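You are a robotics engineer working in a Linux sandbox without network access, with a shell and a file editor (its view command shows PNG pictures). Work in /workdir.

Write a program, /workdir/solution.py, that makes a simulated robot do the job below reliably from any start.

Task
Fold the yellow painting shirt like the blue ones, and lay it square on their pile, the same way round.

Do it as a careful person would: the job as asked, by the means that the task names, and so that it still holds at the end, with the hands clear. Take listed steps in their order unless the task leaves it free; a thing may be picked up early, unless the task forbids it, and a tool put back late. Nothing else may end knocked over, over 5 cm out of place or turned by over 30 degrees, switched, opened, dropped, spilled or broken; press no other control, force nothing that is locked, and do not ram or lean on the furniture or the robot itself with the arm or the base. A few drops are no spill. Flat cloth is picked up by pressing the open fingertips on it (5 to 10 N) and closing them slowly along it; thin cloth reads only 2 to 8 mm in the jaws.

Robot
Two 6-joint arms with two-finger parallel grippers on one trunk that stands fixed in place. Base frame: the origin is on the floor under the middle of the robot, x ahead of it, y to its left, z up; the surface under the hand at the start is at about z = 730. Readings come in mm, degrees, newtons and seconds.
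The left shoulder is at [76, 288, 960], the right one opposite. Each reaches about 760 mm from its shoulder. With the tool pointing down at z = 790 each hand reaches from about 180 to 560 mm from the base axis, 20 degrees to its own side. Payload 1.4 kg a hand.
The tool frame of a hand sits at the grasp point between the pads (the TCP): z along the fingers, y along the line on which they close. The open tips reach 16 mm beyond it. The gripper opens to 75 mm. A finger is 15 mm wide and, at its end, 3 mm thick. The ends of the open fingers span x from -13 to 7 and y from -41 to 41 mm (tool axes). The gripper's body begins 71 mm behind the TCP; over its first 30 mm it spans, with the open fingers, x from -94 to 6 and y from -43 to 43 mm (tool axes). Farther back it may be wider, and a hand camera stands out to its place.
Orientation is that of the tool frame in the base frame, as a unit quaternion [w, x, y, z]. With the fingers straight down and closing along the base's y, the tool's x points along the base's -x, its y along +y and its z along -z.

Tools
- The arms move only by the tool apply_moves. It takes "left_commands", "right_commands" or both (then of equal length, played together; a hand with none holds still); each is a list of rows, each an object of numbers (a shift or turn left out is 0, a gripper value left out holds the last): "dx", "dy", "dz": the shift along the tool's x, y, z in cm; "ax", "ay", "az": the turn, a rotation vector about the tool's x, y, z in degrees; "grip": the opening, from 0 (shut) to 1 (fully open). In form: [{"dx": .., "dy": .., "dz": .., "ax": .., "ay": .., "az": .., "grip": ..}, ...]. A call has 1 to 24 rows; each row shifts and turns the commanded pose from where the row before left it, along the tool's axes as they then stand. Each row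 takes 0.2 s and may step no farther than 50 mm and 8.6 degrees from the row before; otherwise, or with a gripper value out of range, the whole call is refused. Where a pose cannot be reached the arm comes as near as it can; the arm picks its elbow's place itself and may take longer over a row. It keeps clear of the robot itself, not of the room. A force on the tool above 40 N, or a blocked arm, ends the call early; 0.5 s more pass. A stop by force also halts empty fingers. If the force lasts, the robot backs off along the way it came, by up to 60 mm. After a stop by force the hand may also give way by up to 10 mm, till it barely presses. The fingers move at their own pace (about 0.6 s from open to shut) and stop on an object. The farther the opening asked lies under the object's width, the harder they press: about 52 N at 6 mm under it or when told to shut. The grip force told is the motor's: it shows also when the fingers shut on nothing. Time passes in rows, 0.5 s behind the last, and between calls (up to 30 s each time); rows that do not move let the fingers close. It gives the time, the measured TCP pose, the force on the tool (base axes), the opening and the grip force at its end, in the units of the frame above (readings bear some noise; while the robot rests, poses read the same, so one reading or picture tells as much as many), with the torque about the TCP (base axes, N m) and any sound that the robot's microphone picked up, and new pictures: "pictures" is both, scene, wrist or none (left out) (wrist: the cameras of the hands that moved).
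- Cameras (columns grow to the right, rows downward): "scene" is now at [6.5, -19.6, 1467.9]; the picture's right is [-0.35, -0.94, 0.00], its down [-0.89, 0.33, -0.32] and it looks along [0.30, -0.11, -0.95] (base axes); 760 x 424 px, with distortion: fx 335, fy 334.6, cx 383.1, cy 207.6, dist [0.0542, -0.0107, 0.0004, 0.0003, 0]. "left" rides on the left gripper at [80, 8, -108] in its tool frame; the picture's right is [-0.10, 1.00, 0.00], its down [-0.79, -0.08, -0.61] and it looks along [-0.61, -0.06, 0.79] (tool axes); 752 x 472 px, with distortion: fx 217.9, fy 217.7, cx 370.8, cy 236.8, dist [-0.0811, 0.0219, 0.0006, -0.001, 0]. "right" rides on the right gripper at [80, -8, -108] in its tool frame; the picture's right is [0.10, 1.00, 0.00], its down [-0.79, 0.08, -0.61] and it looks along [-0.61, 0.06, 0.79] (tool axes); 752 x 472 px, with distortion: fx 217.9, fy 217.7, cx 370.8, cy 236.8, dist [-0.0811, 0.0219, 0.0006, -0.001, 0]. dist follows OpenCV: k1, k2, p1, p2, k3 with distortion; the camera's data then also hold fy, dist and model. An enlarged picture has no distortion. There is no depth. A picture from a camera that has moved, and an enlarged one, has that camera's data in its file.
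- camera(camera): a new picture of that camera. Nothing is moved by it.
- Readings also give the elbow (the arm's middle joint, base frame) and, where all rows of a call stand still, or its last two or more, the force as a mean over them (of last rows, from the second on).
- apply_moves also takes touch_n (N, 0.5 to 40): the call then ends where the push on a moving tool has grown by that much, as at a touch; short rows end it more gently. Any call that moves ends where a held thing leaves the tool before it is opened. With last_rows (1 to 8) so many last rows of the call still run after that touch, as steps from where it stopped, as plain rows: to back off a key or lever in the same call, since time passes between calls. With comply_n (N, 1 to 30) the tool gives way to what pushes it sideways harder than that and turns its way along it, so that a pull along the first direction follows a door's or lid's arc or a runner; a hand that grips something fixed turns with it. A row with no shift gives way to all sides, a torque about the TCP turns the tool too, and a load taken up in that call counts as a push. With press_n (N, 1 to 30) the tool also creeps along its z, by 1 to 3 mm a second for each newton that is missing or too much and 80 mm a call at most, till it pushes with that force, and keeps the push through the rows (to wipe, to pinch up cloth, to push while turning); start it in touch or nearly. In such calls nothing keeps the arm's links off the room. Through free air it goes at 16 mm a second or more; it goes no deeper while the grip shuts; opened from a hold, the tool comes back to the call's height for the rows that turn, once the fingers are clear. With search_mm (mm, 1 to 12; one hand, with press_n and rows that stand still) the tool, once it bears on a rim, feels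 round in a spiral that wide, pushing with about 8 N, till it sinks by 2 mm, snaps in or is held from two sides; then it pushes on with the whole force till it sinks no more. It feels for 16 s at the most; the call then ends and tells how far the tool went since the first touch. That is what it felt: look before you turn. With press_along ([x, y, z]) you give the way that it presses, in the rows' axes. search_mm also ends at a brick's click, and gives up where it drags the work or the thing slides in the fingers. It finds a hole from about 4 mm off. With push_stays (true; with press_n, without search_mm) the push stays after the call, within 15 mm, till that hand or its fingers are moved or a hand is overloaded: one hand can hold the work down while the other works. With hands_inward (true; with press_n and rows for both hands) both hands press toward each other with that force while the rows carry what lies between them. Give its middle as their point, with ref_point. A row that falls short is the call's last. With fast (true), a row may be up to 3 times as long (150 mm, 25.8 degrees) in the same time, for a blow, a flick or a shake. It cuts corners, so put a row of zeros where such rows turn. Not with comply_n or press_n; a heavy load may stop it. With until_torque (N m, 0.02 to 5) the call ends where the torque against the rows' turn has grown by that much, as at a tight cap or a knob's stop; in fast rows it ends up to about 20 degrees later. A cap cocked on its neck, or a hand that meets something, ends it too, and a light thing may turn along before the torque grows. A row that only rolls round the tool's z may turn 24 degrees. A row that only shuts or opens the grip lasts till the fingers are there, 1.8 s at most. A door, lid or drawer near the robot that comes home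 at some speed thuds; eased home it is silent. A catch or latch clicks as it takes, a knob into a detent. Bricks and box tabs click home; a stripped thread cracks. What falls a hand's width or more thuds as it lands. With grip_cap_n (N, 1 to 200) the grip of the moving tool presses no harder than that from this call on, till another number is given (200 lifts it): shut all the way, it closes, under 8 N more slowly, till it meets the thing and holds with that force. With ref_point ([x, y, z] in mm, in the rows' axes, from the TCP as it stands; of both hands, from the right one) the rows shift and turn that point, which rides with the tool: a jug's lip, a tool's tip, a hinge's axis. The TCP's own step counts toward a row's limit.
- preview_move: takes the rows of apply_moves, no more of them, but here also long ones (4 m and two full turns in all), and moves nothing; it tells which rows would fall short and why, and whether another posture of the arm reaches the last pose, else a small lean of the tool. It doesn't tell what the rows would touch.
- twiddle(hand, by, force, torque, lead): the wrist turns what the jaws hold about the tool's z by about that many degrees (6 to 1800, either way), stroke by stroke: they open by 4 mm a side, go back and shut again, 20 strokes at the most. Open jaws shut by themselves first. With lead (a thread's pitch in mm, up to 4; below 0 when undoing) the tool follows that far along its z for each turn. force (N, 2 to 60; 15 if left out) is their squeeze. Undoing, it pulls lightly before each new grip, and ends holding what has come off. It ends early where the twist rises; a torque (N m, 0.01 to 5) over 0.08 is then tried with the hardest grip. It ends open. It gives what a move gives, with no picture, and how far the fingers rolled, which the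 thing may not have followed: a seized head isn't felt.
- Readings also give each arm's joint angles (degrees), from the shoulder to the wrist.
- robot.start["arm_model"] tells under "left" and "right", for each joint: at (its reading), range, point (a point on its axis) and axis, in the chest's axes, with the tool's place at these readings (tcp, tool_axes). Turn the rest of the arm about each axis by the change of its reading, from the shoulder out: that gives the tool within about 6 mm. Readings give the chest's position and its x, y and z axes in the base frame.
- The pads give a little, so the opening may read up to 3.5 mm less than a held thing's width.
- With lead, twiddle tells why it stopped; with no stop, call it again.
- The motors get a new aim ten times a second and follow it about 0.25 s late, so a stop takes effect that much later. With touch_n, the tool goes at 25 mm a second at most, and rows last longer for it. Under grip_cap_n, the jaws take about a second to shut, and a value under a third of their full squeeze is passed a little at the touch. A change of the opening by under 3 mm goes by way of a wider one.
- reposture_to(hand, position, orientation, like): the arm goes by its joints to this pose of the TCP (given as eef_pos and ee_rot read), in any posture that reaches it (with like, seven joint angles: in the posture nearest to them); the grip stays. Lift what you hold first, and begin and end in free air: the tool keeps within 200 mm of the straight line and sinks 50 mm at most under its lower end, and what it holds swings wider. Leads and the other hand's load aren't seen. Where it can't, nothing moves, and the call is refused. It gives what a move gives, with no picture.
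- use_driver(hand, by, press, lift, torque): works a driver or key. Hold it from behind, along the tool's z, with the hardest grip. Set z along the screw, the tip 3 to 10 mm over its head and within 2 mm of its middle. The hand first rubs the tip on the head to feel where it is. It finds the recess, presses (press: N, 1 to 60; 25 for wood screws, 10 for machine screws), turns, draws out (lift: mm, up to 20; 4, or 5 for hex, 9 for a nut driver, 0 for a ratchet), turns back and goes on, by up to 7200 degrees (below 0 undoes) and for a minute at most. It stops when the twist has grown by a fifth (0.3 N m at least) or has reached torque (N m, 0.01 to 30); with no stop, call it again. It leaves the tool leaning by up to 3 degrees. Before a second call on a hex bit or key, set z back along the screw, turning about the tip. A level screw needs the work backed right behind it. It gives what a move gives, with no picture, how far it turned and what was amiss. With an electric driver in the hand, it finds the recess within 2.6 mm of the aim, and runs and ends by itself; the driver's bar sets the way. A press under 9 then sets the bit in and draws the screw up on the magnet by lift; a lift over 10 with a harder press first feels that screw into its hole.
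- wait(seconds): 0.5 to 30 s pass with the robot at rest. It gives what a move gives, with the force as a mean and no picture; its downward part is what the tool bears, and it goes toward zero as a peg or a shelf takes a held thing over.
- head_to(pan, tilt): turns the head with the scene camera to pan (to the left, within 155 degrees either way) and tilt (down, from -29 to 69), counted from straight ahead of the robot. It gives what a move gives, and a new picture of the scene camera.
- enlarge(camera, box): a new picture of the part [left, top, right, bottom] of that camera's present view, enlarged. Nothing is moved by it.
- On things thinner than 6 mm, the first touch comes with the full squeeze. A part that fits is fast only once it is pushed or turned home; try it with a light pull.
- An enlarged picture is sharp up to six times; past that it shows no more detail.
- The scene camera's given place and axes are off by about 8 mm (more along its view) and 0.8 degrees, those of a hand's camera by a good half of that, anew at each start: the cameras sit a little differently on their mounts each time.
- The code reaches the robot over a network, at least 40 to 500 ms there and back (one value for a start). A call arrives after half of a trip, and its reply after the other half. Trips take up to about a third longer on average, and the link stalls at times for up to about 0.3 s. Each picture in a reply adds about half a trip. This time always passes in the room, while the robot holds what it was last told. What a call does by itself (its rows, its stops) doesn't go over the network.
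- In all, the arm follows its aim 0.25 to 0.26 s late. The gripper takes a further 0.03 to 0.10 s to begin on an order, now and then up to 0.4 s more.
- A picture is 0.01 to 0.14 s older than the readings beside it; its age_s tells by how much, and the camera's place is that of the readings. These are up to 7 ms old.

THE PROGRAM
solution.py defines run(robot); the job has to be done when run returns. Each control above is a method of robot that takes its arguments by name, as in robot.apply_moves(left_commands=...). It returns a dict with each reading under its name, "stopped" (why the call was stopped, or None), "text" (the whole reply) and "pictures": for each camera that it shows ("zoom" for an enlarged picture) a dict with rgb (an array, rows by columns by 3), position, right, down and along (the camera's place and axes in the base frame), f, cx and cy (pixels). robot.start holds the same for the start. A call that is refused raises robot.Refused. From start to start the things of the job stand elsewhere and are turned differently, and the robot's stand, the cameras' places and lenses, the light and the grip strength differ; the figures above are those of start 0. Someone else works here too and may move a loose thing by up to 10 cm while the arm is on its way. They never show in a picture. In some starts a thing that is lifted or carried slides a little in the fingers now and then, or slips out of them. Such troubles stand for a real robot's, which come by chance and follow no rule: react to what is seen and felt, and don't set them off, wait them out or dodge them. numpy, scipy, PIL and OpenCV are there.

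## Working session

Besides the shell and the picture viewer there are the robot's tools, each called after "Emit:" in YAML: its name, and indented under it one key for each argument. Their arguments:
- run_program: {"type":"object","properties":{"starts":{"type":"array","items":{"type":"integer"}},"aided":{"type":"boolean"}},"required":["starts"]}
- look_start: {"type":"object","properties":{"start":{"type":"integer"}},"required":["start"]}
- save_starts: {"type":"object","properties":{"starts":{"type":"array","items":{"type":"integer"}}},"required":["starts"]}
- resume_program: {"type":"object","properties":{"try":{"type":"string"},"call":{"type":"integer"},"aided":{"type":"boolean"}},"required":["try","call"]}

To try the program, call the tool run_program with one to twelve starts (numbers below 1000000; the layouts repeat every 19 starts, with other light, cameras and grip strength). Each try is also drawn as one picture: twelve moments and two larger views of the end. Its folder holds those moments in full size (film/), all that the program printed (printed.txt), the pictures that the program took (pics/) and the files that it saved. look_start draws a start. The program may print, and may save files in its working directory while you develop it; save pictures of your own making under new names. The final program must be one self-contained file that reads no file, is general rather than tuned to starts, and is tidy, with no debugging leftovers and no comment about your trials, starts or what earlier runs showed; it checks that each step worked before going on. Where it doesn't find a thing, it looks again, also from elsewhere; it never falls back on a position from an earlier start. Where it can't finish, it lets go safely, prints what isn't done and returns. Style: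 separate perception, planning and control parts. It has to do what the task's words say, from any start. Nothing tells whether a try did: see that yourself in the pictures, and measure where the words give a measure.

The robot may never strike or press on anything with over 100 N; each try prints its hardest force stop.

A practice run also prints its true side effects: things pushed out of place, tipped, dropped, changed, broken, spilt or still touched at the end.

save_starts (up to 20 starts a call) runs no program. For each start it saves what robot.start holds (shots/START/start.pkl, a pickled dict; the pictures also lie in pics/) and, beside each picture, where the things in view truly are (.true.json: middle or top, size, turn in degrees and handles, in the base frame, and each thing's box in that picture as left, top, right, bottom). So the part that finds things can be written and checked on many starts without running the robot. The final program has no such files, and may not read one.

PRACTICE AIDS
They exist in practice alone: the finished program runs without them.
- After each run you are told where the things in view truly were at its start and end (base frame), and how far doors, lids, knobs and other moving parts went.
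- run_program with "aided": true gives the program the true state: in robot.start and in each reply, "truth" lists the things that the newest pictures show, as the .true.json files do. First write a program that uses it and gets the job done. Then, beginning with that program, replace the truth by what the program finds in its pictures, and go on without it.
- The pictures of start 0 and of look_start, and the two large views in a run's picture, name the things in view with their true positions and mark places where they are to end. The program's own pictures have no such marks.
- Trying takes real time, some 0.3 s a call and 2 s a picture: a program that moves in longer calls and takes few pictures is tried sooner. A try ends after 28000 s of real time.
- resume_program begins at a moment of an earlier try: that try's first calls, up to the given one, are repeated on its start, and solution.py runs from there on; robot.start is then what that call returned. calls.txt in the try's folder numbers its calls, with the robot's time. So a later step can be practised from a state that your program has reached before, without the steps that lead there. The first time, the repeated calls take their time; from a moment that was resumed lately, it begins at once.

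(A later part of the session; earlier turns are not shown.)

```bash
mkdir -p /workdir/dev; cd /workdir; cat > dev/kin.py <<'E'
import numpy as np, pickle
from scipy.spatial.transform import Rotation as Rot
class ArmModel:
    def __init__(s,m,chest):
        idx=[0,1,3,4,5,6]
        s.at=np.radians(np.array(m['at'])[idx]); s.rng=np.radians(np.array(m['range'])[idx])
        s.pt=np.array(m['point'])[idx]+chest; s.ax=np.array(m['axis'])[idx]; s.ax/=np.linalg.norm(s.ax,axis=1)[:,None]
        s.tcp=np.array(m['tcp'])+chest; s.R=Rot.from_matrix(np.array(m['tool_axes']).T).as_matrix()
    def fk(s,q):
        R=np.eye(3);t=np.zeros(3);P=[];A=[]
        for i in range(6):
            P.append(R@s.pt[i]+t);A.append(R@s.ax[i])
            r=Rot.from_rotvec(s.ax[i]*(q[i]-s.at[i])).as_matrix()
            t=t+R@(s.pt[i]-r@s.pt[i]);R=R@r
        return R@s.tcp+t,R@s.R,np.array(P),np.array(A)
if __name__=='__main__':
    np.set_printoptions(precision=3,suppress=True)
    for st in (0,5):
      s=pickle.load(open(f'/workdir/shots/{st}/start.pkl','rb'))
      for h in ('left','right'):
        m=ArmModel(s['arm_model'][h],np.array(s['chest position']))
        print(h);
        for x in m.fk(np.radians([0,0,90,0,90,0])):print(x)
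E
python3 dev/kin.py | head -60
cat > solution.py <<'E'
import numpy as np, time
from scipy.spatial.transform import Rotation as Rot
def q2R(q): return Rot.from_quat([q[1],q[2],q[3],q[0]]).as_matrix()
def run(robot):
    s=robot.start
    D=np.diag([-1.,1,-1])
    cmd={h:(np.array(s[h+'_eef_pos']),q2R(s[h+'_ee_rot'])) for h in ('left','right')}
    def go(t,**k):
        n=1
        for h,(p,R) in t.items():
            n=max(n,int(np.linalg.norm(p-cmd[h][0])/40)+1,int(np.degrees(Rot.from_matrix(cmd[h][1].T@R).magnitude())/8)+1)
        a={}
        for h,(p,R) in t.items():
            p0,R0=cmd[h];rv=Rot.from_matrix(R0.T@R).as_rotvec()/n;rows=[]
            for i in range(n):
                Ri=R0@Rot.from_rotvec(rv*i).as_matrix();d=Ri.T@(np.array(p)-p0)/n/10
                rows.append(dict(zip(('dx','dy','dz','ax','ay','az'),map(float,[*d,*np.degrees(rv)]))))
            a[h+'_commands']=rows;cmd[h]=(np.array(p,float),R)
        print('PREVIEW',{k:v for k,v in robot.preview_move(**a).items()})
        r=robot.apply_moves(**a,**k)
        print({h:t[h][0] for h in t});print(r['text']);return r
    Rz=lambda a:Rot.from_euler('z',a,degrees=True).as_matrix()
    go({'left':([260,400,1020],D),'right':([260,-400,1020],D)})
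    r=robot.head_to(pan=0,tilt=62)
    print(r['text'])
    go({'left':([200,470,1020],Rz(40)@D),'right':([110,-560,1020],Rz(-70)@D)},pictures='both')
    r=robot.enlarge(camera='scene',box=[280,100,560,320]);print(r['text'],{k:v if k!='rgb' else v.shape for k,v in r['pictures']['zoom'].items()})
    r=robot.enlarge(camera='scene',box=[520,170,680,320])
    go({'right':([260,-400,1020],D)})
    go({'right':([340,-480,900],D)},pictures='wrist')
    for i in range(3):
        r=robot.apply_moves(right_commands=[{}]);print(r['t'],r['right_eef_pos'])
    go({'right':([330,-300,850],Rz(-80)@D)},pictures='wrist')
    robot.head_to(pan=80,tilt=50)
    robot.head_to(pan=-80,tilt=50)
E
```

```text
left
[ 565.324  299.858 1239.972]
[[-0.  0.  1.]
 [-0.  1. -0.]
 [-1. -0. -0.]]
[[  60.     299.9    919.1  ]
 [  79.961  299.88   960.   ]
 [  80.017  299.828 1224.021]
 [ 325.055  299.837 1284.027]
 [ 399.087  299.896 1323.505]
 [ 434.357  299.809 1283.981]]
[[ 0.  0. -1.]
 [ 0.  1.  0.]
 [ 0.  1. -0.]
 [ 0.  1. -0.]
 [ 0. -0.  1.]
 [-1.  0.  0.]]
right
[ 565.323 -300.127 1239.949]
[[ 0.  0.  1.]
 [-0.  1. -0.]
 [-1. -0.  0.]]
[[  60.    -300.1    919.1  ]
 [  80.041 -300.075  960.   ]
 [  80.013 -300.06  1223.953]
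 [ 325.007 -300.097 1283.968]
 [ 399.01  -300.121 1323.514]
 [ 434.308 -300.076 1284.017]]
[[ 0.  0.  1.]
 [ 0.  1.  0.]
 [ 0.  1. -0.]
 [ 0.  1. -0.]
 [ 0. -0. -1.]
 [ 1. -0.  0.]]
left
[ 565.374  299.958 1239.844]
[[ 0. -0.  1.]
 [ 0.  1.  0.]
 [-1.  0.  0.]]
[[  60.     299.9    919.   ]
 [  79.946  299.89   959.9  ]
 [  79.964  299.874 1223.855]
 [ 325.044  299.879 1283.901]
 [ 399.01   299.953 1323.367]
 [ 434.345  299.956 1283.865]]
[[ 0.  0. -1.]
 [-0.  1.  0.]
 [-0.  1.  0.]
 [-0.  1.  0.]
 [-0. -0.  1.]
 [-1. -0. -0.]]
right
[ 565.362 -300.11  1239.875]
[[-0. -0.  1.]
 [-0.  1.  0.]
 [-1. -0. -0.]]
[[  60.    -300.1    919.   ]
 [  79.98  -300.113  959.9  ]
 [  79.935 -300.076 1223.918]
 [ 325.024 -300.091 1283.912]
```

Emit:
run_program:
  starts: [0]
  aided: true

```text
start 0: the program ran to its end; ended at 22 s after 18 calls; force stops 0; side effects: none; picture: runs/003_start0/film.png
truly, at the start (base frame, mm): yellow painting shirt middle [406.0, -83.0, 732.0], its own corners (two of the hem, then the upper outer ends) [[167.0, 73.0, 732.0], [182.0, -260.0, 732.0], [532.0, -330.0, 733.0], [509.0, 174.0, 733.0]], the middle of its top edge [609.0, -74.0, 732.0], 100% lying open; folded painting shirt middle [308.0, -483.0, 761.0], turned -89.0 degrees; folded painting shirt middle [306.0, -480.0, 740.0], turned -91.0 degrees
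truly, at the end (base frame, mm): yellow painting shirt middle [406.0, -83.0, 732.0], its own corners (two of the hem, then the upper outer ends) [[167.0, 73.0, 732.0], [182.0, -260.0, 732.0], [532.0, -330.0, 733.0], [509.0, 174.0, 733.0]], the middle of its top edge [609.0, -74.0, 732.0], 100% lying open; folded painting shirt middle [308.0, -483.0, 761.0], turned -89.0 degrees; folded painting shirt middle [306.0, -480.0, 740.0], turned -91.0 degrees
truly, parts that move: door lever turns from 0 (shut) to 40 (open) degrees: -0 at the start, -0 to -0 on the way, -0 at the end
3.9]
right_eef_pos: [337.0, -476.3, 902.9]
right_ee_rot: [-0.001, 0.0, 1.0, 0.0]
right_contact_force: [-6.8, 5.2, -0.6]
right_wrist_torque: [0.01, 0.0, -0.1]
right_width: 74.9
right_finger_force: 0.0
right_joint angles: [-28.7, 22.7, 0.0, 95.0, 62.5, 90.1, -28.7]
right_elbow: [166.9, -358.9, 1204.1]
right joints allow a turn about the tool's z of: [150.0, -90.0]
the left forearm leant on something, up to 8 N
chest position: [0.2, -0.2, 960.0]
chest axes: [[1.0, 0.0, -0.0002], [0.0, 1.0, 0.0001], [0.0002, -0.0001, 1.0]]
head pan, tilt: [0.0, 62.0]
12.4 [337.4, -476.3, 903.1]
13.3 [337.4, -476.3, 903.1]
14.1 [337.4, -476.4, 903.1]
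PREVIEW {'stopped': None, 'text': 'every row is in reach', 'every row is in reach': '', 'truth': [{'name': 'yellow painting shirt', 'centre': [406.0, -83.0, 732.0], 'corners': [[182.0, -260.0, 732.0], [532.0, -330.0, 733.0], [509.0, 174.0, 733.0], [167.0, 73.0, 732.0]], 'top_z': 739.0, 'own_corners': [[167.0, 73.0, 732.0], [182.0, -260.0, 732.0], [532.0, -330.0, 733.0], [509.0, 174.0, 733.0]], 'lies_open': 1.0, 'neck': [609.0, -74.0, 732.0]}, {'name': 'folded painting shirt', 'centre': [308.0, -483.0, 761.0], 'size': [189.0, 229.0, 21.0], 'yaw': -89.0, 'tilt': 0, 'foot_top_z': [751.0, 772.0]}, {'name': 'folded painting shirt', 'centre': [306.0, -480.0, 740.0], 'size': [189.0, 229.0, 21.0], 'yaw': -91.0, 'tilt': 0, 'foot_top_z': [728.0, 752.0]}, {'name': 'door lever', 'centre': [-11.0, 501.0, 1021.0], 'handles': [[-42.0, 423.0, 1022.0]], 'moves': 'turns', 'axis': [0.0, -1.0, 0.0], 'pivot': [28.0, 481.0, 1020.0], 'now': -0.0, 'shut_open': [0.0, 40.0]}], 'pictures': {}}
{'right': [330, -300, 850]}
t: 17.1
left_eef_pos: [200.8, 467.3, 1018.8]
left_ee_rot: [-0.003, -0.333, 0.943, 0.001]
left_contact_force: [1.3, -2.7, -1.0]
left_wrist_torque: [0.06, 0.01, 0.0]
left_width: 74.9
left_finger_force: 0.1
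left_joint angles: [-47.9, -1.5, 0.0, 97.3, 84.4, 90.2, -9.0]
left_elbow: [69.1, 310.0, 1224.2]
right_eef_pos: [329.6, -300.2, 849.6]
right_ee_rot: [0.0, 0.641, 0.767, -0.002]
right_contact_force: [-5.3, -0.6, -0.7]
right_wrist_torque: [0.03, -0.07, 0.08]
right_width: 74.9
right_finger_force: 0.1
right_joint angles: [-8.8, 9.9, 0.0, 124.9, 45.4, 90.1, 71.0]
right_elbow: [125.1, -310.0, 1220.0]
right joints allow a turn about the tool's z of: [40.0, -200.0]
the left forearm leant on something, up to 7 N
chest position: [0.2, -0.2, 960.0]
chest axes: [[1.0, 0.0, -0.0002], [0.0, 1.0, 0.0001], [0.0002, -0.0001, 1.0]]
head pan, tilt: [0.0, 62.0]
```

```bash
cd /workdir; ls runs/003_start0 runs/003_start0/*/; grep -v PREVIEW runs/003_start0/printed.txt | grep -E "^\{|eef_pos|ee_rot|leant|^t:|contact|zoom|enlarg" | cut -c1-600; cut -c1-150 runs/003_start0/calls.txt
```

```text
runs/003_start0:
calls.txt
film
film.png
pics
printed.txt
solution.py

runs/003_start0/film/:
00_0s.png
01_4s.png
02_4s.png
03_7s.png
04_7s.png
05_12s.png
06_12s.png
07_19s.png
08_19s.png
09_22s.png
10_22s.png
11_22s.png

runs/003_start0/pics/:
000_left.json
000_left.png
000_right.json
000_right.png
000_scene.json
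000_scene.png
003_scene.json
003_scene.png
005_left.json
005_left.png
005_right.json
005_right.png
005_scene.json
005_scene.png
006_zoom.json
006_zoom.png
007_zoom.json
007_zoom.png
011_right.json
011_right.png
017_right.json
017_right.png
018_scene.json
018_scene.png
019_scene.json
019_scene.png
{'left': [260, 400, 1020], 'right': [260, -400, 1020]}
t: 2.6
left_eef_pos: [258.1, 400.2, 1019.1]
left_ee_rot: [0.001, -0.001, 1.0, 0.003]
left_contact_force: [-4.4, -2.0, -2.9]
right_eef_pos: [261.9, -399.2, 1019.8]
right_ee_rot: [0.001, -0.001, 1.0, 0.002]
right_contact_force: [2.3, -1.7, 1.0]
t: 4.0
left_eef_pos: [258.3, 400.0, 1019.1]
left_ee_rot: [0.002, 0.0, 1.0, 0.003]
left_contact_force: [-1.6, -1.3, -0.4]
right_eef_pos: [261.4, -399.7, 1020.1]
right_ee_rot: [0.0, 0.001, 1.0, 0.002]
right_contact_force: [-0.9, 0.3, -1.3]
{'left': [200, 470, 1020], 'right': [110, -560, 1020]}
t: 6.6
left_eef_pos: [200.6, 466.8, 1018.8]
left_ee_rot: [-0.003, -0.332, 0.943, 0.001]
left_contact_force: [-0.9, -7.5, -4.0]
right_eef_pos: [112.1, -560.2, 1018.9]
right_ee_rot: [0.004, 0.571, 0.821, -0.001]
right_contact_force: [-0.5, 6.7, -4.6]
the left forearm leant on something, up to 8 N
{'right': [260, -400, 1020]}
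t: 9.8
left_eef_pos: [200.8, 467.2, 1018.8]
left_ee_rot: [-0.003, -0.333, 0.943, 0.001]
left_contact_force: [1.6, -3.6, -1.5]
right_eef_pos: [259.1, -398.8, 1019.8]
right_ee_rot: [-0.001, 0.002, 1.0, -0.002]
right_contact_force: [-3.5, 1.1, -2.5]
the left forearm leant on something, up to 8 N
{'right': [340, -480, 900]}
t: 11.5
left_eef_pos: [200.8, 467.2, 1018.8]
left_ee_rot: [-0.003, -0.333, 0.943, 0.001]
left_contact_force: [1.0, -3.3, -1.2]
right_eef_pos: [337.0, -476.3, 902.9]
right_ee_rot: [-0.001, 0.0, 1.0, 0.0]
right_contact_force: [-6.8, 5.2, -0.6]
the left forearm leant on something, up to 8 N
{'right': [330, -300, 850]}
t: 17.1
left_eef_pos: [200.8, 467.3, 1018.8]
left_ee_rot: [-0.003, -0.333, 0.943, 0.001]
left_contact_force: [1.3, -2.7, -1.0]
right_eef_pos: [329.6, -300.2, 849.6]
right_ee_rot: [0.0, 0.641, 0.767, -0.002]
right_contact_force: [-5.3, -0.6, -0.7]
the left forearm leant on something, up to 7 N
1 0.1 s preview_move
2 2.6 s apply_moves
3 4.0 s head_to
4 4.2 s preview_move
5 6.6 s apply_moves
6 7.0 s enlarge
7 7.2 s enlarge
8 7.3 s preview_move
9 9.8 s apply_moves
10 9.9 s preview_move
11 11.5 s apply_moves
12 12.4 s apply_moves
13 13.3 s apply_moves
14 14.1 s apply_moves
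15 14.2 s preview_move
16 17.1 s apply_moves
17 19.2 s head_to
18 22.2 s head_to
```

View /workdir/runs/003_start0/film.png

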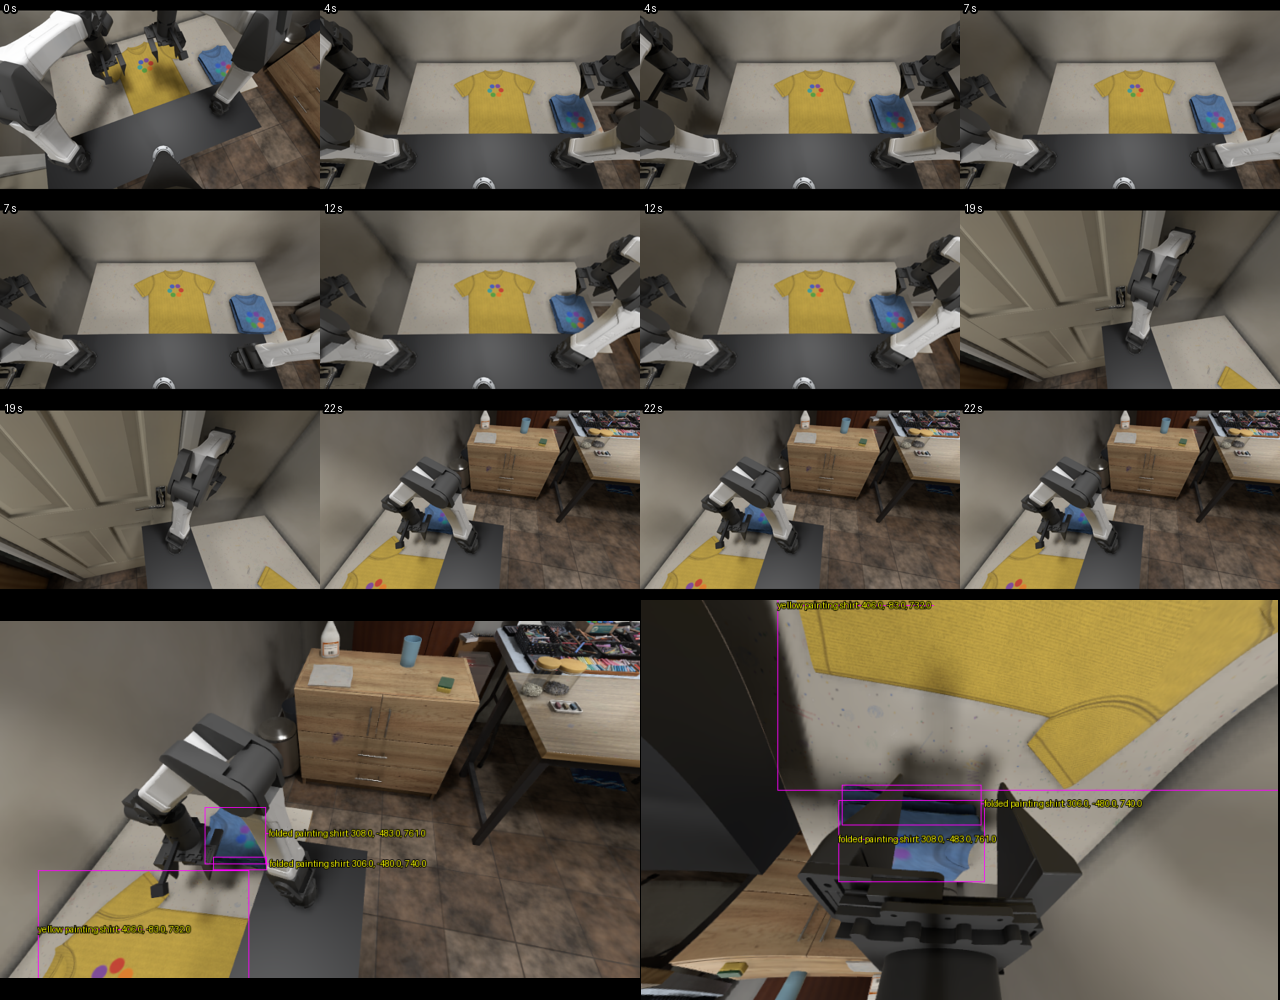

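View /workdir/runs/003_start0/pics/006_zoom.png

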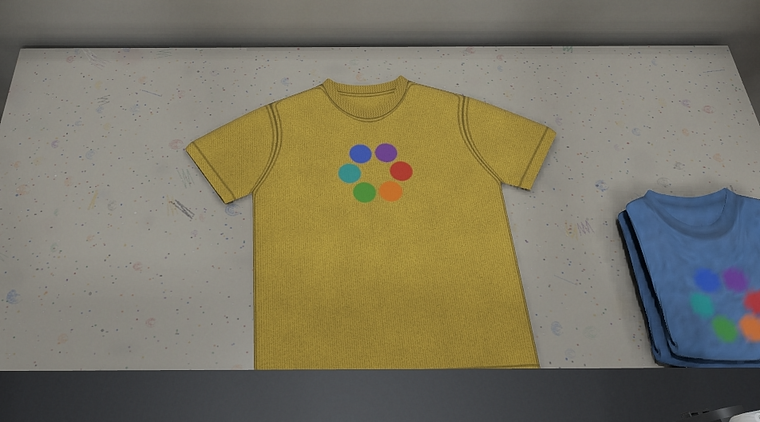

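View /workdir/runs/003_start0/pics/007_zoom.png

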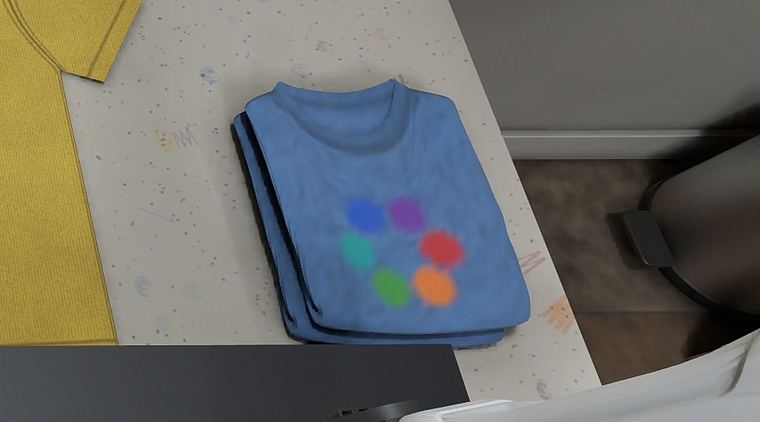

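```bash
cd /workdir; cat runs/003_start0/pics/00[56]_{zoom,scene}.json; 
```

```text
{"position": [23.6, -0.2, 1478.1], "right": [0.0005, -1.0, -0.0001], "down": [-0.883, -0.0004, -0.4693], "along": [0.4693, 0.0004, -0.883], "f": 645.3, "cx": 310.8, "cy": 206.1, "age_s": 0.114}{"position": [23.5, -0.2, 1478.1], "right": [0.0005, -1.0, -0.0001], "down": [-0.883, -0.0004, -0.4694], "along": [0.4694, 0.0003, -0.883], "f": 335.0, "cx": 383.1, "cy": 207.6, "fy": 334.6, "dist": [0.0542, -0.0107, 0.0004, 0.0003, 0], "model": "radial", "age_s": 0.116}
```

```bash
cd /workdir; cat > dev/lib0.py <<'E'
import numpy as np, time, cv2
from scipy.spatial.transform import Rotation as Rot
np.set_printoptions(precision=1,suppress=True,linewidth=200)
def q2R(q): return Rot.from_quat([q[1],q[2],q[3],q[0]]).as_matrix()
DOWN=np.diag([-1.,1,-1])
def ori(yaw=0,lean=0,toward=0):
    """fingers down, turned by yaw, then tips leant by `lean` toward the compass direction `toward`"""
    t=np.radians(toward)
    return Rot.from_rotvec(np.radians(lean)*np.array([np.sin(t),-np.cos(t),0])).as_matrix()@Rot.from_euler('z',yaw,degrees=True).as_matrix()@DOWN
L,R_='left','right'
class Hands:
    def __init__(s,robot):
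        s.robot=robot;s.r=robot.start;s.cmd={};s.grip={}
        for h in (L,R_): s.sync(h); s.grip[h]=s.r[h+'_width']/75 if s.r[h+'_finger_force']<3 else 0
    def pos(s,h): return np.array(s.r[h+'_eef_pos'])
    def sync(s,h,rot=True): s.cmd[h]=(s.pos(h),q2R(s.r[h+'_ee_rot']) if rot else s.cmd[h][1])
    def log(s,tag,hs):
        r=s.r
        print('%6.1f %s'%(r['t'],tag),'STOP '+str(r['stopped']) if r['stopped'] else '',*[f"| {h[0]} {s.pos(h)} e{s.pos(h)-s.cmd[h][0]} F{np.array(r[h+'_contact_force'])} w{r[h+'_width']} g{r[h+'_finger_force']}" for h in hs])
        for l in r['text'].split('\n'):
            if not l.startswith(('t:','left_','right_','chest','head pan','right joints','left joints','pictures')): print('      >',l)
    def truth(s):
        for t in s.r.get('truth',[]):
            if 'yellow' in t['name']: print('      T',{k:v for k,v in t.items() if k not in('name','corners')})
    def call(s,rows,tag='',**k):
        n=len(next(iter(rows.values())));pic=k.pop('pictures',None)
        for i in range(0,n,24):
            kk=dict(k)
            if pic and i+24>=n: kk['pictures']=pic
            s.r=s.robot.apply_moves(**{h+'_commands':v[i:i+24] for h,v in rows.items()},**kk)
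            s.log(tag,rows)
            if s.r['stopped']:
                for h in rows: s.sync(h,False)
                break
        return s.r
    def path(s,ways,step=40,tag='',**k):
        """ways: list of {hand:(p,R[,grip])}"""
        hs=sorted({h for w in ways for h in w});rows={h:[] for h in hs}
        for w in ways:
            n=1;t={}
            for h in hs:
                v=list(w.get(h,(None,None)))+[None]
                t[h]=(s.cmd[h][0] if v[0] is None else np.array(v[0],float),s.cmd[h][1] if v[1] is None else v[1],v[2])
                n=max(n,int(np.ceil(np.linalg.norm(t[h][0]-s.cmd[h][0])/step)),int(np.ceil(np.degrees(Rot.from_matrix(s.cmd[h][1].T@t[h][1]).magnitude())/8)))
            for h,(p,R,g) in t.items():
                p0,R0=s.cmd[h];rv=Rot.from_matrix(R0.T@R).as_rotvec()/n
                for i in range(n):
                    Ri=R0@Rot.from_rotvec(rv*i).as_matrix();d=Ri.T@(p-p0)/n/10
                    row=dict(zip(('dx','dy','dz','ax','ay','az'),map(float,[*d,*np.degrees(rv)])))
                    if g is not None: row['grip']=float(g)
                    rows[h].append(row)
                s.cmd[h]=(p,R)
                if g is not None: s.grip[h]=g
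        return s.call(rows,tag,**k)
    def go(s,w,**k): return s.path([w],**k)
    def rel(s,w,**k): return s.go({h:(s.cmd[h][0]+d,None) for h,d in w.items()},**k)
    def jaws(s,hs,to,n=1,hold=0,**k):
        rows={h:[{'grip':float(np.clip(g,0,1))} for g in np.linspace(s.grip[h],to,n+1)[1:]]+[{}]*hold for h in hs}
        for h in hs: s.grip[h]=to
        return s.call(rows,**k)
    def zoom(s,box): return s.robot.enlarge(camera='scene',box=box)
E
cat > dev/e1.py <<'E'
def run(robot):
    H=Hands(robot);B=(L,R_)
    robot.head_to(pan=0,tilt=60)
    H.go({L:([290,150,800],ori(0),.5),R_:([286,-123,800],ori(0),.5)},tag='above',pictures='wrist')
    H.go({L:([290,150,765],None),R_:([286,-123,765],None)},tag='near')
    for z in (755,750,745,740,735):
        H.go({L:([290,150,z],None),R_:([286,-123,z],None)},tag='z%d'%z)
    H.call({h:[{}]*4 for h in B},tag='press',press_n=7,pictures='both')
    H.jaws(B,0,10,2,tag='close',press_n=7,pictures='wrist')
    H.rel({h:[0,0,60] for h in B},step=15,tag='lift',pictures='both');H.truth()
    H.rel({h:[80,0,120] for h in B},step=15,tag='lift',pictures='both');H.truth()
    H.rel({h:[60,0,60] for h in B},step=15,tag='lift');H.truth()
    H.zoom([230,80,530,300])
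    H.jaws([L],.5,tag='open',pictures='both');H.truth()
E
cat dev/lib0.py dev/e1.py > solution.py
cat > dev/m.py <<'E'
import sys,cv2,numpy as np,glob
# montage: m.py cols scale files...
cols=int(sys.argv[1]);sc=float(sys.argv[2]);fs=sys.argv[3:]
ims=[cv2.imread(f) for f in fs];W=max(i.shape[1] for i in ims);Hh=max(i.shape[0] for i in ims)
out=[]
for f,i in zip(fs,ims):
    c=np.zeros((Hh,W,3),np.uint8);c[:i.shape[0],:i.shape[1]]=i;c=cv2.resize(c,None,fx=sc,fy=sc,interpolation=cv2.INTER_AREA)
    p=f.split('/');lab=(p[1][:3]+'/'+p[1].split('start')[-1]+' ' if p[0]=='runs' else '')+p[-1][:-4]
    cv2.putText(c,lab,(3,12),0,.42,(0,0,0),3);cv2.putText(c,lab,(3,12),0,.42,(255,255,255),1);out.append(c)
while len(out)%cols: out.append(out[0]*0)
cv2.imwrite('/workdir/pics/m.png',np.vstack([np.hstack(out[i:i+cols]) for i in range(0,len(out),cols)]))
E
```

```text
(no output)
```

Emit:
run_program:
  starts: [3]
  aided: true

```text
start 3: the program ran to its end; ended at 21 s after 15 calls; force stops 0; side effects: none; picture: runs/004_start3/film.png
truly, at the start (base frame, mm): yellow painting shirt middle [490.0, 10.0, 732.0], its own corners (two of the hem, then the upper outer ends) [[261.0, 180.0, 732.0], [256.0, -153.0, 732.0], [601.0, -244.0, 733.0], [608.0, 260.0, 733.0]], the middle of its top edge [693.0, 7.0, 732.0], 100% lying open; folded painting shirt middle [358.0, -483.0, 761.0], turned -89.0 degrees; folded painting shirt middle [356.0, -480.0, 740.0], turned -91.0 degrees
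truly, at the end (base frame, mm): yellow painting shirt middle [485.0, 10.0, 734.0], its own corners (two of the hem, then the upper outer ends) [[267.0, 127.0, 739.0], [264.0, -98.0, 742.0], [589.0, -243.0, 732.0], [592.0, 260.0, 732.0]], the middle of its top edge [679.0, 8.0, 732.0], 97% lying open; folded painting shirt middle [358.0, -483.0, 761.0], turned -89.0 degrees; folded painting shirt middle [356.0, -480.0, 740.0], turned -91.0 degrees
r [ 287.  -122.2  747.8] e[1.  0.8 7.8] F[ 0.2 -0.3  6.3] w38.1 g0.2
   8.1 z735  | l [291.3 148.5 747.2] e[ 1.3 -1.5 12.2] F[-2.8  0.9 10.4] w37.8 g0.1 | r [ 287.1 -122.3  747.5] e[ 1.1  0.7 12.5] F[-1.9 -2.9 11.3] w37.8 g0.1
   9.5 press  | l [291.3 148.5 747. ] e[ 1.3 -1.5 12. ] F[-3.   2.6 13. ] w37.8 g0.0 | r [ 287.1 -122.2  747.5] e[ 1.1  0.8 12.5] F[-1.8 -1.7 11. ] w37.8 g0.0
  13.7 close STOP stopped in row 8 (left hand): the held thing left the tool; the commanded pose is now the measured one | l [291.8 141.5 749.1] e[ 1.8 -8.5 14.1] F[ 0.4 -1.2  3.5] w8.1 g1.0 | r [ 287.9 -112.   749.7] e[ 1.9 11.  14.7] F[ 1.3 -0.1 -0.2] w8.4 g1.1
      > stopped in row 8 (left hand): the held thing left the tool; the commanded pose is now the measured one
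  15.2 lift  | l [292.1 141.6 804.5] e[ 0.3  0.1 -4.6] F[ 2.5 -1.3 -2.4] w7.1 g0.2 | r [ 288.2 -114.3  805.4] e[ 0.3 -2.3 -4.3] F[ 0.7  1.3 -4.8] w7.8 g0.5
      T {'centre': [479.0, 10.0, 741.0], 'top_z': 806.0, 'own_corners': [[263.0, 150.0, 777.0], [258.0, -126.0, 781.0], [589.0, -243.0, 733.0], [596.0, 260.0, 733.0]], 'lies_open': 1.0, 'neck': [680.0, 7.0, 732.0]}
  18.0 lift  | l [371.3 145.3 926.7] e[-0.5  3.8 -2.4] F[-9.5  3.1 -2.5] w6.8 g0.0 | r [ 367.2 -119.5  927.4] e[-0.7 -7.5 -2.3] F[ 1.8  1.2 -1.6] w7.4 g0.1
      T {'centre': [485.0, 10.0, 735.0], 'top_z': 786.0, 'own_corners': [[284.0, 110.0, 774.0], [270.0, -94.0, 751.0], [589.0, -243.0, 732.0], [592.0, 260.0, 732.0]], 'lies_open': 0.95, 'neck': [679.0, 8.0, 732.0]}
  20.0 lift  | l [422.7 146.7 977.1] e[ -9.1   5.2 -12. ] F[-12.5   4.3  -5. ] w6.8 g0.0 | r [ 417.  -121.4  978. ] e[-10.9  -9.4 -11.7] F[-4.2 -1.8 -2.3] w7.4 g0.1
      > left hand out of reach, approached as far as the arm can: row 6 (row 6: joint 4 at its end (1 is at the shoulder); short by 13.0 mm and 0.0 degrees)
      > right hand out of reach, approached as far as the arm can: row 6 (row 6: joint 4 at its end (1 is at the shoulder); short by 15.0 mm and 0.0 degrees)
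      T {'centre': [485.0, 10.0, 734.0], 'top_z': 766.0, 'own_corners': [[267.0, 127.0, 739.0], [264.0, -98.0, 742.0], [589.0, -243.0, 732.0], [592.0, 260.0, 732.0]], 'lies_open': 0.97, 'neck': [679.0, 8.0, 732.0]}
  21.2 open  | l [423.4 146.5 976.7] e[ -8.4   5.  -12.4] F[ 1.1 -0.2  0.8] w37.8 g0.1
      T {'centre': [485.0, 10.0, 734.0], 'top_z': 766.0, 'own_corners': [[267.0, 127.0, 739.0], [264.0, -98.0, 742.0], [589.0, -243.0, 732.0], [592.0, 260.0, 732.0]], 'lies_open': 0.97, 'neck': [679.0, 8.0, 732.0]}
```

```bash
cd /workdir; head -8 runs/004_start3/printed.txt; ls runs/004_start3/pics/*.png; python3 dev/m.py 2 1 runs/004_start3/pics/{009_scene,009_right,010_right,011_right,011_scene,014_zoom}.png
```

```text
   3.1 above  | l [290.9 148.5 802. ] e[ 0.9 -1.5  2. ] F[-0.1 -1.   2.5] w38.1 g0.0 | r [ 287.  -122.9  801.9] e[1.  0.1 1.9] F[-3.5 -3.7  1.9] w38.1 g0.0
   4.1 near  | l [291.  148.5 765.9] e[ 1.  -1.5  0.9] F[-3.2  0.6  2.2] w38.1 g0.1 | r [ 286.3 -123.   765.6] e[0.3 0.  0.6] F[-2.8 -2.4  2.4] w38.1 g0.1
   4.9 z755  | l [291.  149.2 756.1] e[ 1.  -0.8  1.1] F[-3.5  0.9  2.4] w38.1 g0.0 | r [ 286.5 -122.7  756.2] e[0.5 0.3 1.2] F[0.5 0.  0.8] w38.1 g0.1
   5.7 z750  | l [291.1 149.1 752.2] e[ 1.1 -0.9  2.2] F[-0.8 -0.4  1. ] w38.1 g0.0 | r [ 287.  -122.7  751.9] e[1.  0.3 1.9] F[ 0.5 -0.6  0.6] w38.1 g0.0
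   6.5 z745  | l [291. 149. 748.] e[ 1. -1.  3.] F[-0.9 -0.3  3. ] w38.1 g0.1 | r [ 287.2 -122.5  748.3] e[1.2 0.5 3.3] F[-2.4 -0.7  3.3] w38.1 g0.1
   7.3 z740  | l [291.  148.9 747.5] e[ 1.  -1.1  7.5] F[-2.7 -0.6  7.5] w37.8 g0.0 | r [ 287.  -122.2  747.8] e[1.  0.8 7.8] F[ 0.2 -0.3  6.3] w38.1 g0.2
   8.1 z735  | l [291.3 148.5 747.2] e[ 1.3 -1.5 12.2] F[-2.8  0.9 10.4] w37.8 g0.1 | r [ 287.1 -122.3  747.5] e[ 1.1  0.7 12.5] F[-1.9 -2.9 11.3] w37.8 g0.1
   9.5 press  | l [291.3 148.5 747. ] e[ 1.3 -1.5 12. ] F[-3.   2.6 13. ] w37.8 g0.0 | r [ 287.1 -122.2  747.5] e[ 1.1  0.8 12.5] F[-1.8 -1.7 11. ] w37.8 g0.0
runs/004_start3/pics/000_left.png
runs/004_start3/pics/000_right.png
runs/004_start3/pics/000_scene.png
runs/004_start3/pics/001_scene.png
runs/004_start3/pics/002_left.png
runs/004_start3/pics/002_right.png
runs/004_start3/pics/010_left.png
runs/004_start3/pics/010_right.png
runs/004_start3/pics/010_scene.png
runs/004_start3/pics/011_left.png
runs/004_start3/pics/011_right.png
runs/004_start3/pics/012_left.png
runs/004_start3/pics/012_right.png
runs/004_start3/pics/012_scene.png
runs/004_start3/pics/013_left.png
runs/004_start3/pics/013_right.png
runs/004_start3/pics/013_scene.png
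runs/004_start3/pics/015_zoom.png
runs/004_start3/pics/016_left.png
runs/004_start3/pics/016_scene.png[ WARN:0@0.018] global loadsave.cpp:275 findDecoder imread_('runs/004_start3/pics/009_scene.png'): can't open/read file: check file path/integrity
[ WARN:0@0.018] global loadsave.cpp:275 findDecoder imread_('runs/004_start3/pics/009_right.png'): can't open/read file: check file path/integrity
[ WARN:0@0.050] global loadsave.cpp:275 findDecoder imread_('runs/004_start3/pics/011_scene.png'): can't open/read file: check file path/integrity
[ WARN:0@0.050] global loadsave.cpp:275 findDecoder imread_('runs/004_start3/pics/014_zoom.png'): can't open/read file: check file path/integrity
Traceback (most recent call last):
  File "/workdir/dev/m.py", line 4, in <module>
    ims=[cv2.imread(f) for f in fs];W=max(i.shape[1] for i in ims);Hh=max(i.shape[0] for i in ims)
                                      ~~~^^^^^^^^^^^^^^^^^^^^^^^^^
  File "/workdir/dev/m.py", line 4, in <genexpr>
    ims=[cv2.imread(f) for f in fs];W=max(i.shape[1] for i in ims);Hh=max(i.shape[0] for i in ims)
                                          ^^^^^^^
AttributeError: 'NoneType' object has no attribute 'shape'
```

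View /workdir/pics/m.png

```text
The path /workdir/pics/m.png does not exist. Please provide a valid path.
```

```bash
cd /workdir; python3 dev/m.py 2 1 runs/004_start3/pics/{010_scene,010_right,011_right,012_right,012_scene,015_zoom}.png
```

```text
(no output)
```

View /workdir/pics/m.png

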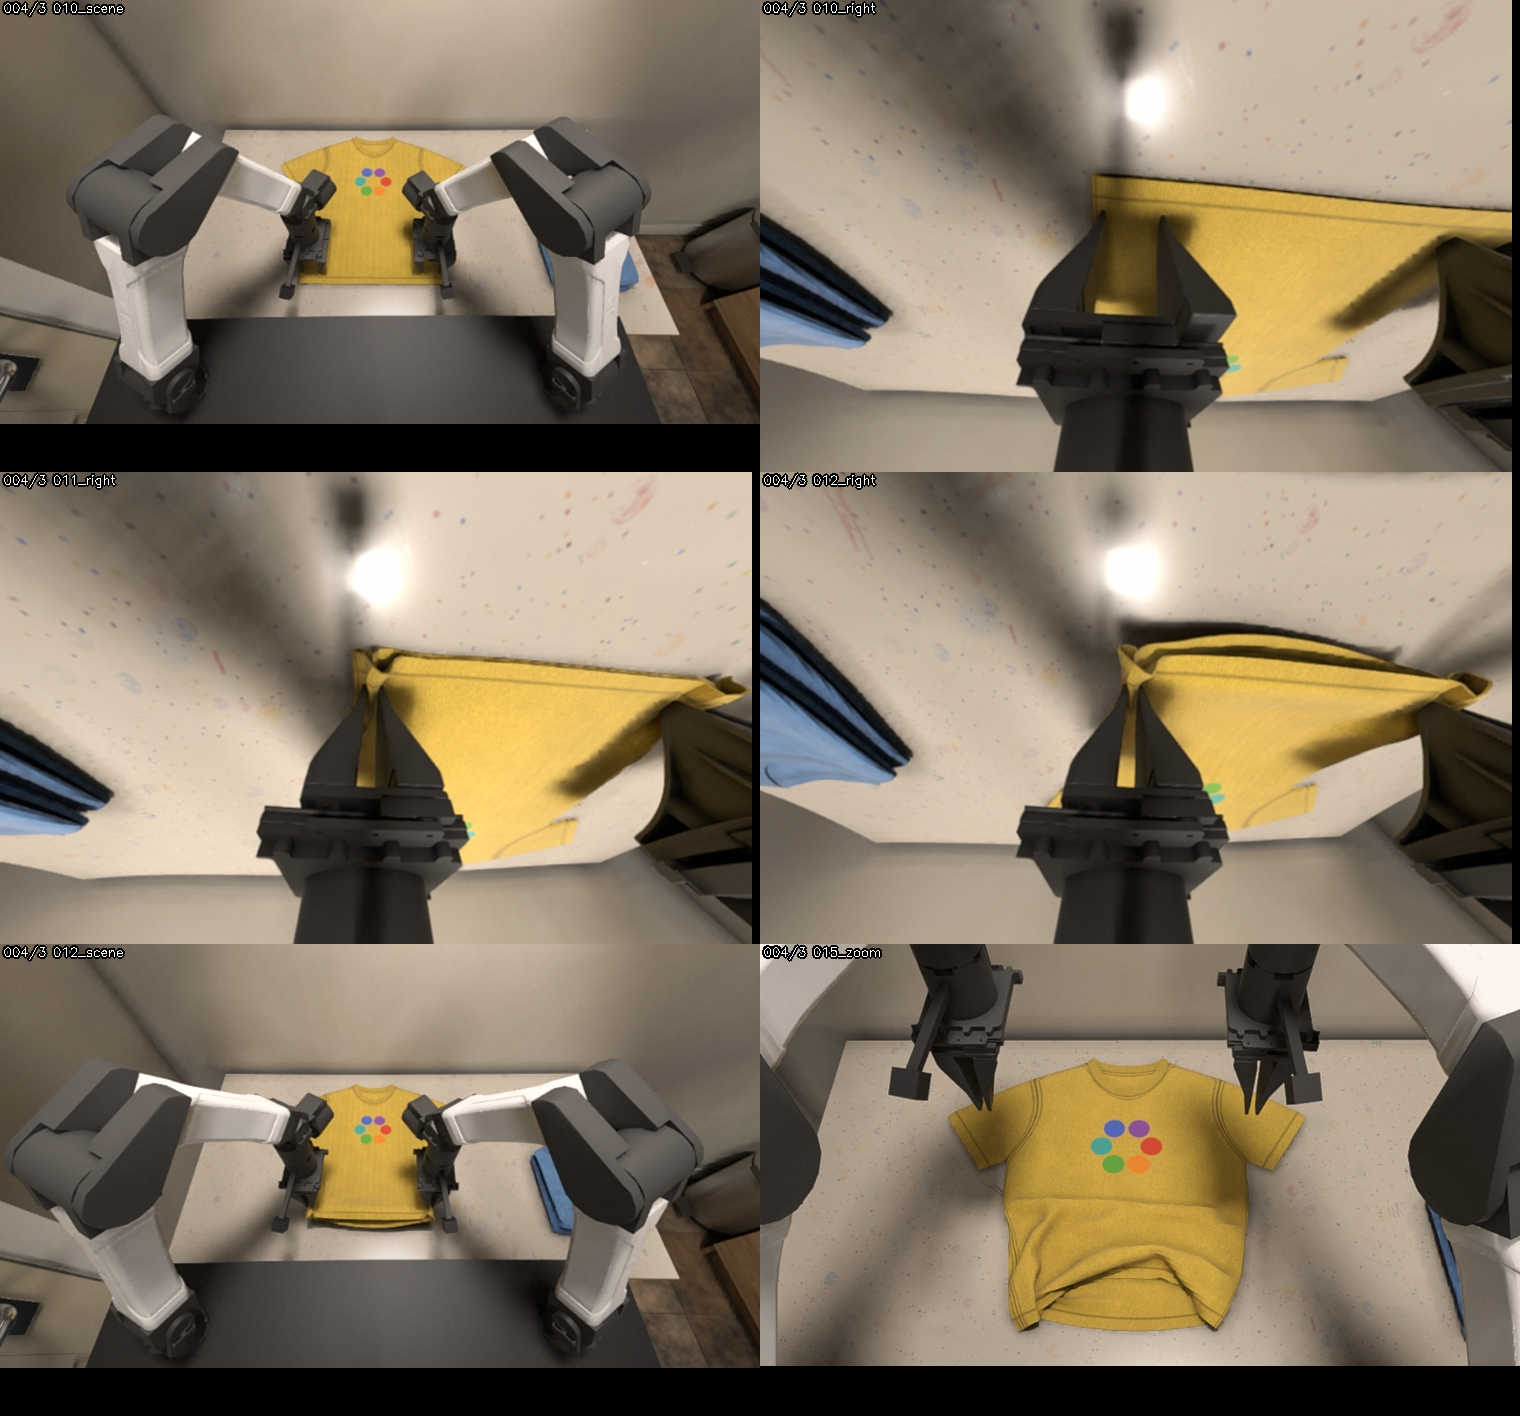

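```bash
cd /workdir; which gcc g++ cc clang tcc rustc; python3 -c "import numba" ; cat > dev/vis.py <<'E'
import numpy as np,cv2,json
def load(f):
    c=json.load(open(f[:-4]+'.json'));c={k:np.array(v) if isinstance(v,list) else v for k,v in c.items()};c['rgb']=cv2.imread(f)[...,::-1].copy();return c
def project(c,P):
    d=np.asarray(P,float)-c['position'];z=d@c['along'];x=d@c['right']/z;y=d@c['down']/z
    if 'dist' in c:
        k1,k2,p1,p2,k3=c['dist'];r=x*x+y*y;g=1+k1*r+k2*r*r+k3*r**3
        x,y=x*g+2*p1*x*y+p2*(r+2*x*x),y*g+p1*(r+2*y*y)+2*p2*x*y
    return np.stack([c['cx']+c['f']*x,c['cy']+c.get('fy',c['f'])*y],-1)
def ray(c,uv):
    K=np.array([[c['f'],0,c['cx']],[0,c.get('fy',c['f']),c['cy']],[0,0,1]])
    p=cv2.undistortPointsIter(np.array(uv,float).reshape(-1,1,2),K,c.get('dist',np.zeros(5)),None,None,(3,50,1e-8)).reshape(-1,2)
    return p[:,:1]*c['right']+p[:,1:]*c['down']+c['along']
def hit(c,uv,z):
    d=ray(c,uv);return c['position']+d*((z-c['position'][2])/d[:,2:])
def ortho(c,z=733,x=(120,800),y=(-650,450),s=1.):
    X,Y=np.meshgrid(np.arange(x[1],x[0],-s),np.arange(y[1],y[0],-s),indexing='ij')
    uv=project(c,np.stack([X,Y,X*0+z],-1)).astype(np.float32)
    im=cv2.remap(c['rgb'],uv[...,0],uv[...,1],cv2.INTER_LINEAR)[...,::-1].copy()
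    for gx in range(100,900,100):
        for gy in range(-700,600,100):
            cv2.drawMarker(im,(int((y[1]-gy)/s),int((x[1]-gx)/s)),(255,0,255),0,6)
    return im
E
python3 -c "
import sys;sys.path.insert(0,'dev')
from vis import *
np.set_printoptions(precision=0,suppress=True)
c=load('shots/0/pics/000_scene.png')
for z in (800,850,893,900):print(z,hit(c,[[620,275],[172,301],[480,189],[388,340]],z).tolist().__repr__()[:0],hit(c,[[620,275],[172,301],[480,189],[388,340]],z).ravel())
print(hit(c,[[611,181],[493,11],[116,150]],730))
c=load('shots/16/pics/000_scene.png')
print(hit(c,[[400,1532-1272],[600,1586-1272]],730))
"; python3 dev/m.py 2 1 runs/003_start0/pics/{017_right,018_scene}.png
```

```text
800  [ -69. -478.  800.  184.  339.  800.  186. -307.  800.  -26.  -17.  800.]
850  [ -63. -444.  850.  170.  312.  850.  172. -286.  850.  -23.  -17.  850.]
893  [ -58. -414.  893.  159.  289.  893.  161. -267.  893.  -21.  -17.  893.]
900  [ -58. -409.  900.  157.  285.  900.  159. -264.  900.  -21.  -17.  900.]
[[ 117. -629.  730.]
 [ 684. -604.  730.]
 [ 602.  441.  730.]]
[[ 192.   41.  730.]
 [ 216. -373.  730.]]which: no gcc in (/usr/local/sbin:/usr/local/bin:/usr/sbin:/usr/bin:/sbin:/bin)
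which: no g++ in (/usr/local/sbin:/usr/local/bin:/usr/sbin:/usr/bin:/sbin:/bin)
which: no cc in (/usr/local/sbin:/usr/local/bin:/usr/sbin:/usr/bin:/sbin:/bin)
which: no clang in (/usr/local/sbin:/usr/local/bin:/usr/sbin:/usr/bin:/sbin:/bin)
which: no tcc in (/usr/local/sbin:/usr/local/bin:/usr/sbin:/usr/bin:/sbin:/bin)
which: no rustc in (/usr/local/sbin:/usr/local/bin:/usr/sbin:/usr/bin:/sbin:/bin)
Traceback (most recent call last):
  File "<string>", line 1, in <module>
    import numba
ModuleNotFoundError: No module named 'numba'
```

View /workdir/pics/m.png

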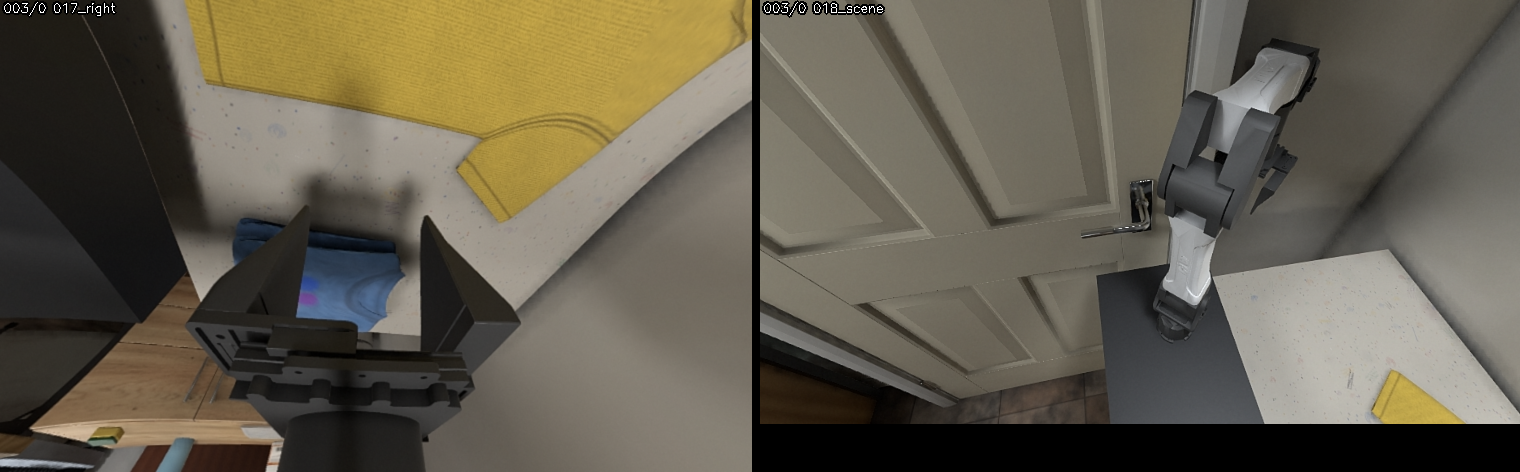

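```bash
cd /workdir; python3 -c "
import sys;sys.path.insert(0,'dev')
from vis import *
np.set_printoptions(precision=0,suppress=True)
c=load('runs/003_start0/pics/006_zoom.png')
a=ortho(c,733,(150,720),(-380,230),.8)
b=ortho(load('runs/003_start0/pics/007_zoom.png'),768,(150,720),(-650,-330),.8)
cv2.imwrite('pics/m.png',np.hstack([a,b]))
hsv=cv2.cvtColor(c['rgb'],cv2.COLOR_RGB2HSV);m=((hsv[...,1]>100)&(abs(hsv[...,0]-24.)<10)).astype(np.uint8)
k=max(cv2.findContours(m,0,1)[0],key=cv2.contourArea);k=cv2.approxPolyDP(k,1.5,True)[:,0]
P=hit(c,k,733)[:,:2];o=np.array([174.5,-93.5]);u=np.array([609,-74])-o;u/=np.linalg.norm(u);v=np.array([-u[1],u[0]])
print(np.c_[P,(P-o)@u,(P-o)@v])
"
```

```text
[[ 537. -340.  351. -262.]
 [ 548. -327.  363. -250.]
 [ 587. -252.  405. -176.]
 [ 621. -153.  443.  -79.]
 [ 635. -129.  459.  -56.]
 [ 624. -115.  448.  -42.]
 [ 617.  -83.  443.   -9.]
 [ 619.  -49.  446.   24.]
 [ 630.  -23.  458.   50.]
 [ 613.   -4.  442.   69.]
 [ 578.   75.  410.  151.]
 [ 520.  166.  357.  243.]
 [ 512.  172.  349.  250.]
 [ 503.  170.  340.  248.]
 [ 424.  113.  259.  195.]
 [ 426.  105.  260.  187.]
 [ 441.   81.  274.  162.]
 [ 439.   78.  272.  159.]
 [ 209.   66.   42.  157.]
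 [ 207.   63.   39.  155.]
 [ 209. -262.   27. -170.]
 [ 452. -252.  270. -170.]
 [ 456. -258.  274. -177.]
 [ 445. -289.  262. -208.]]
```

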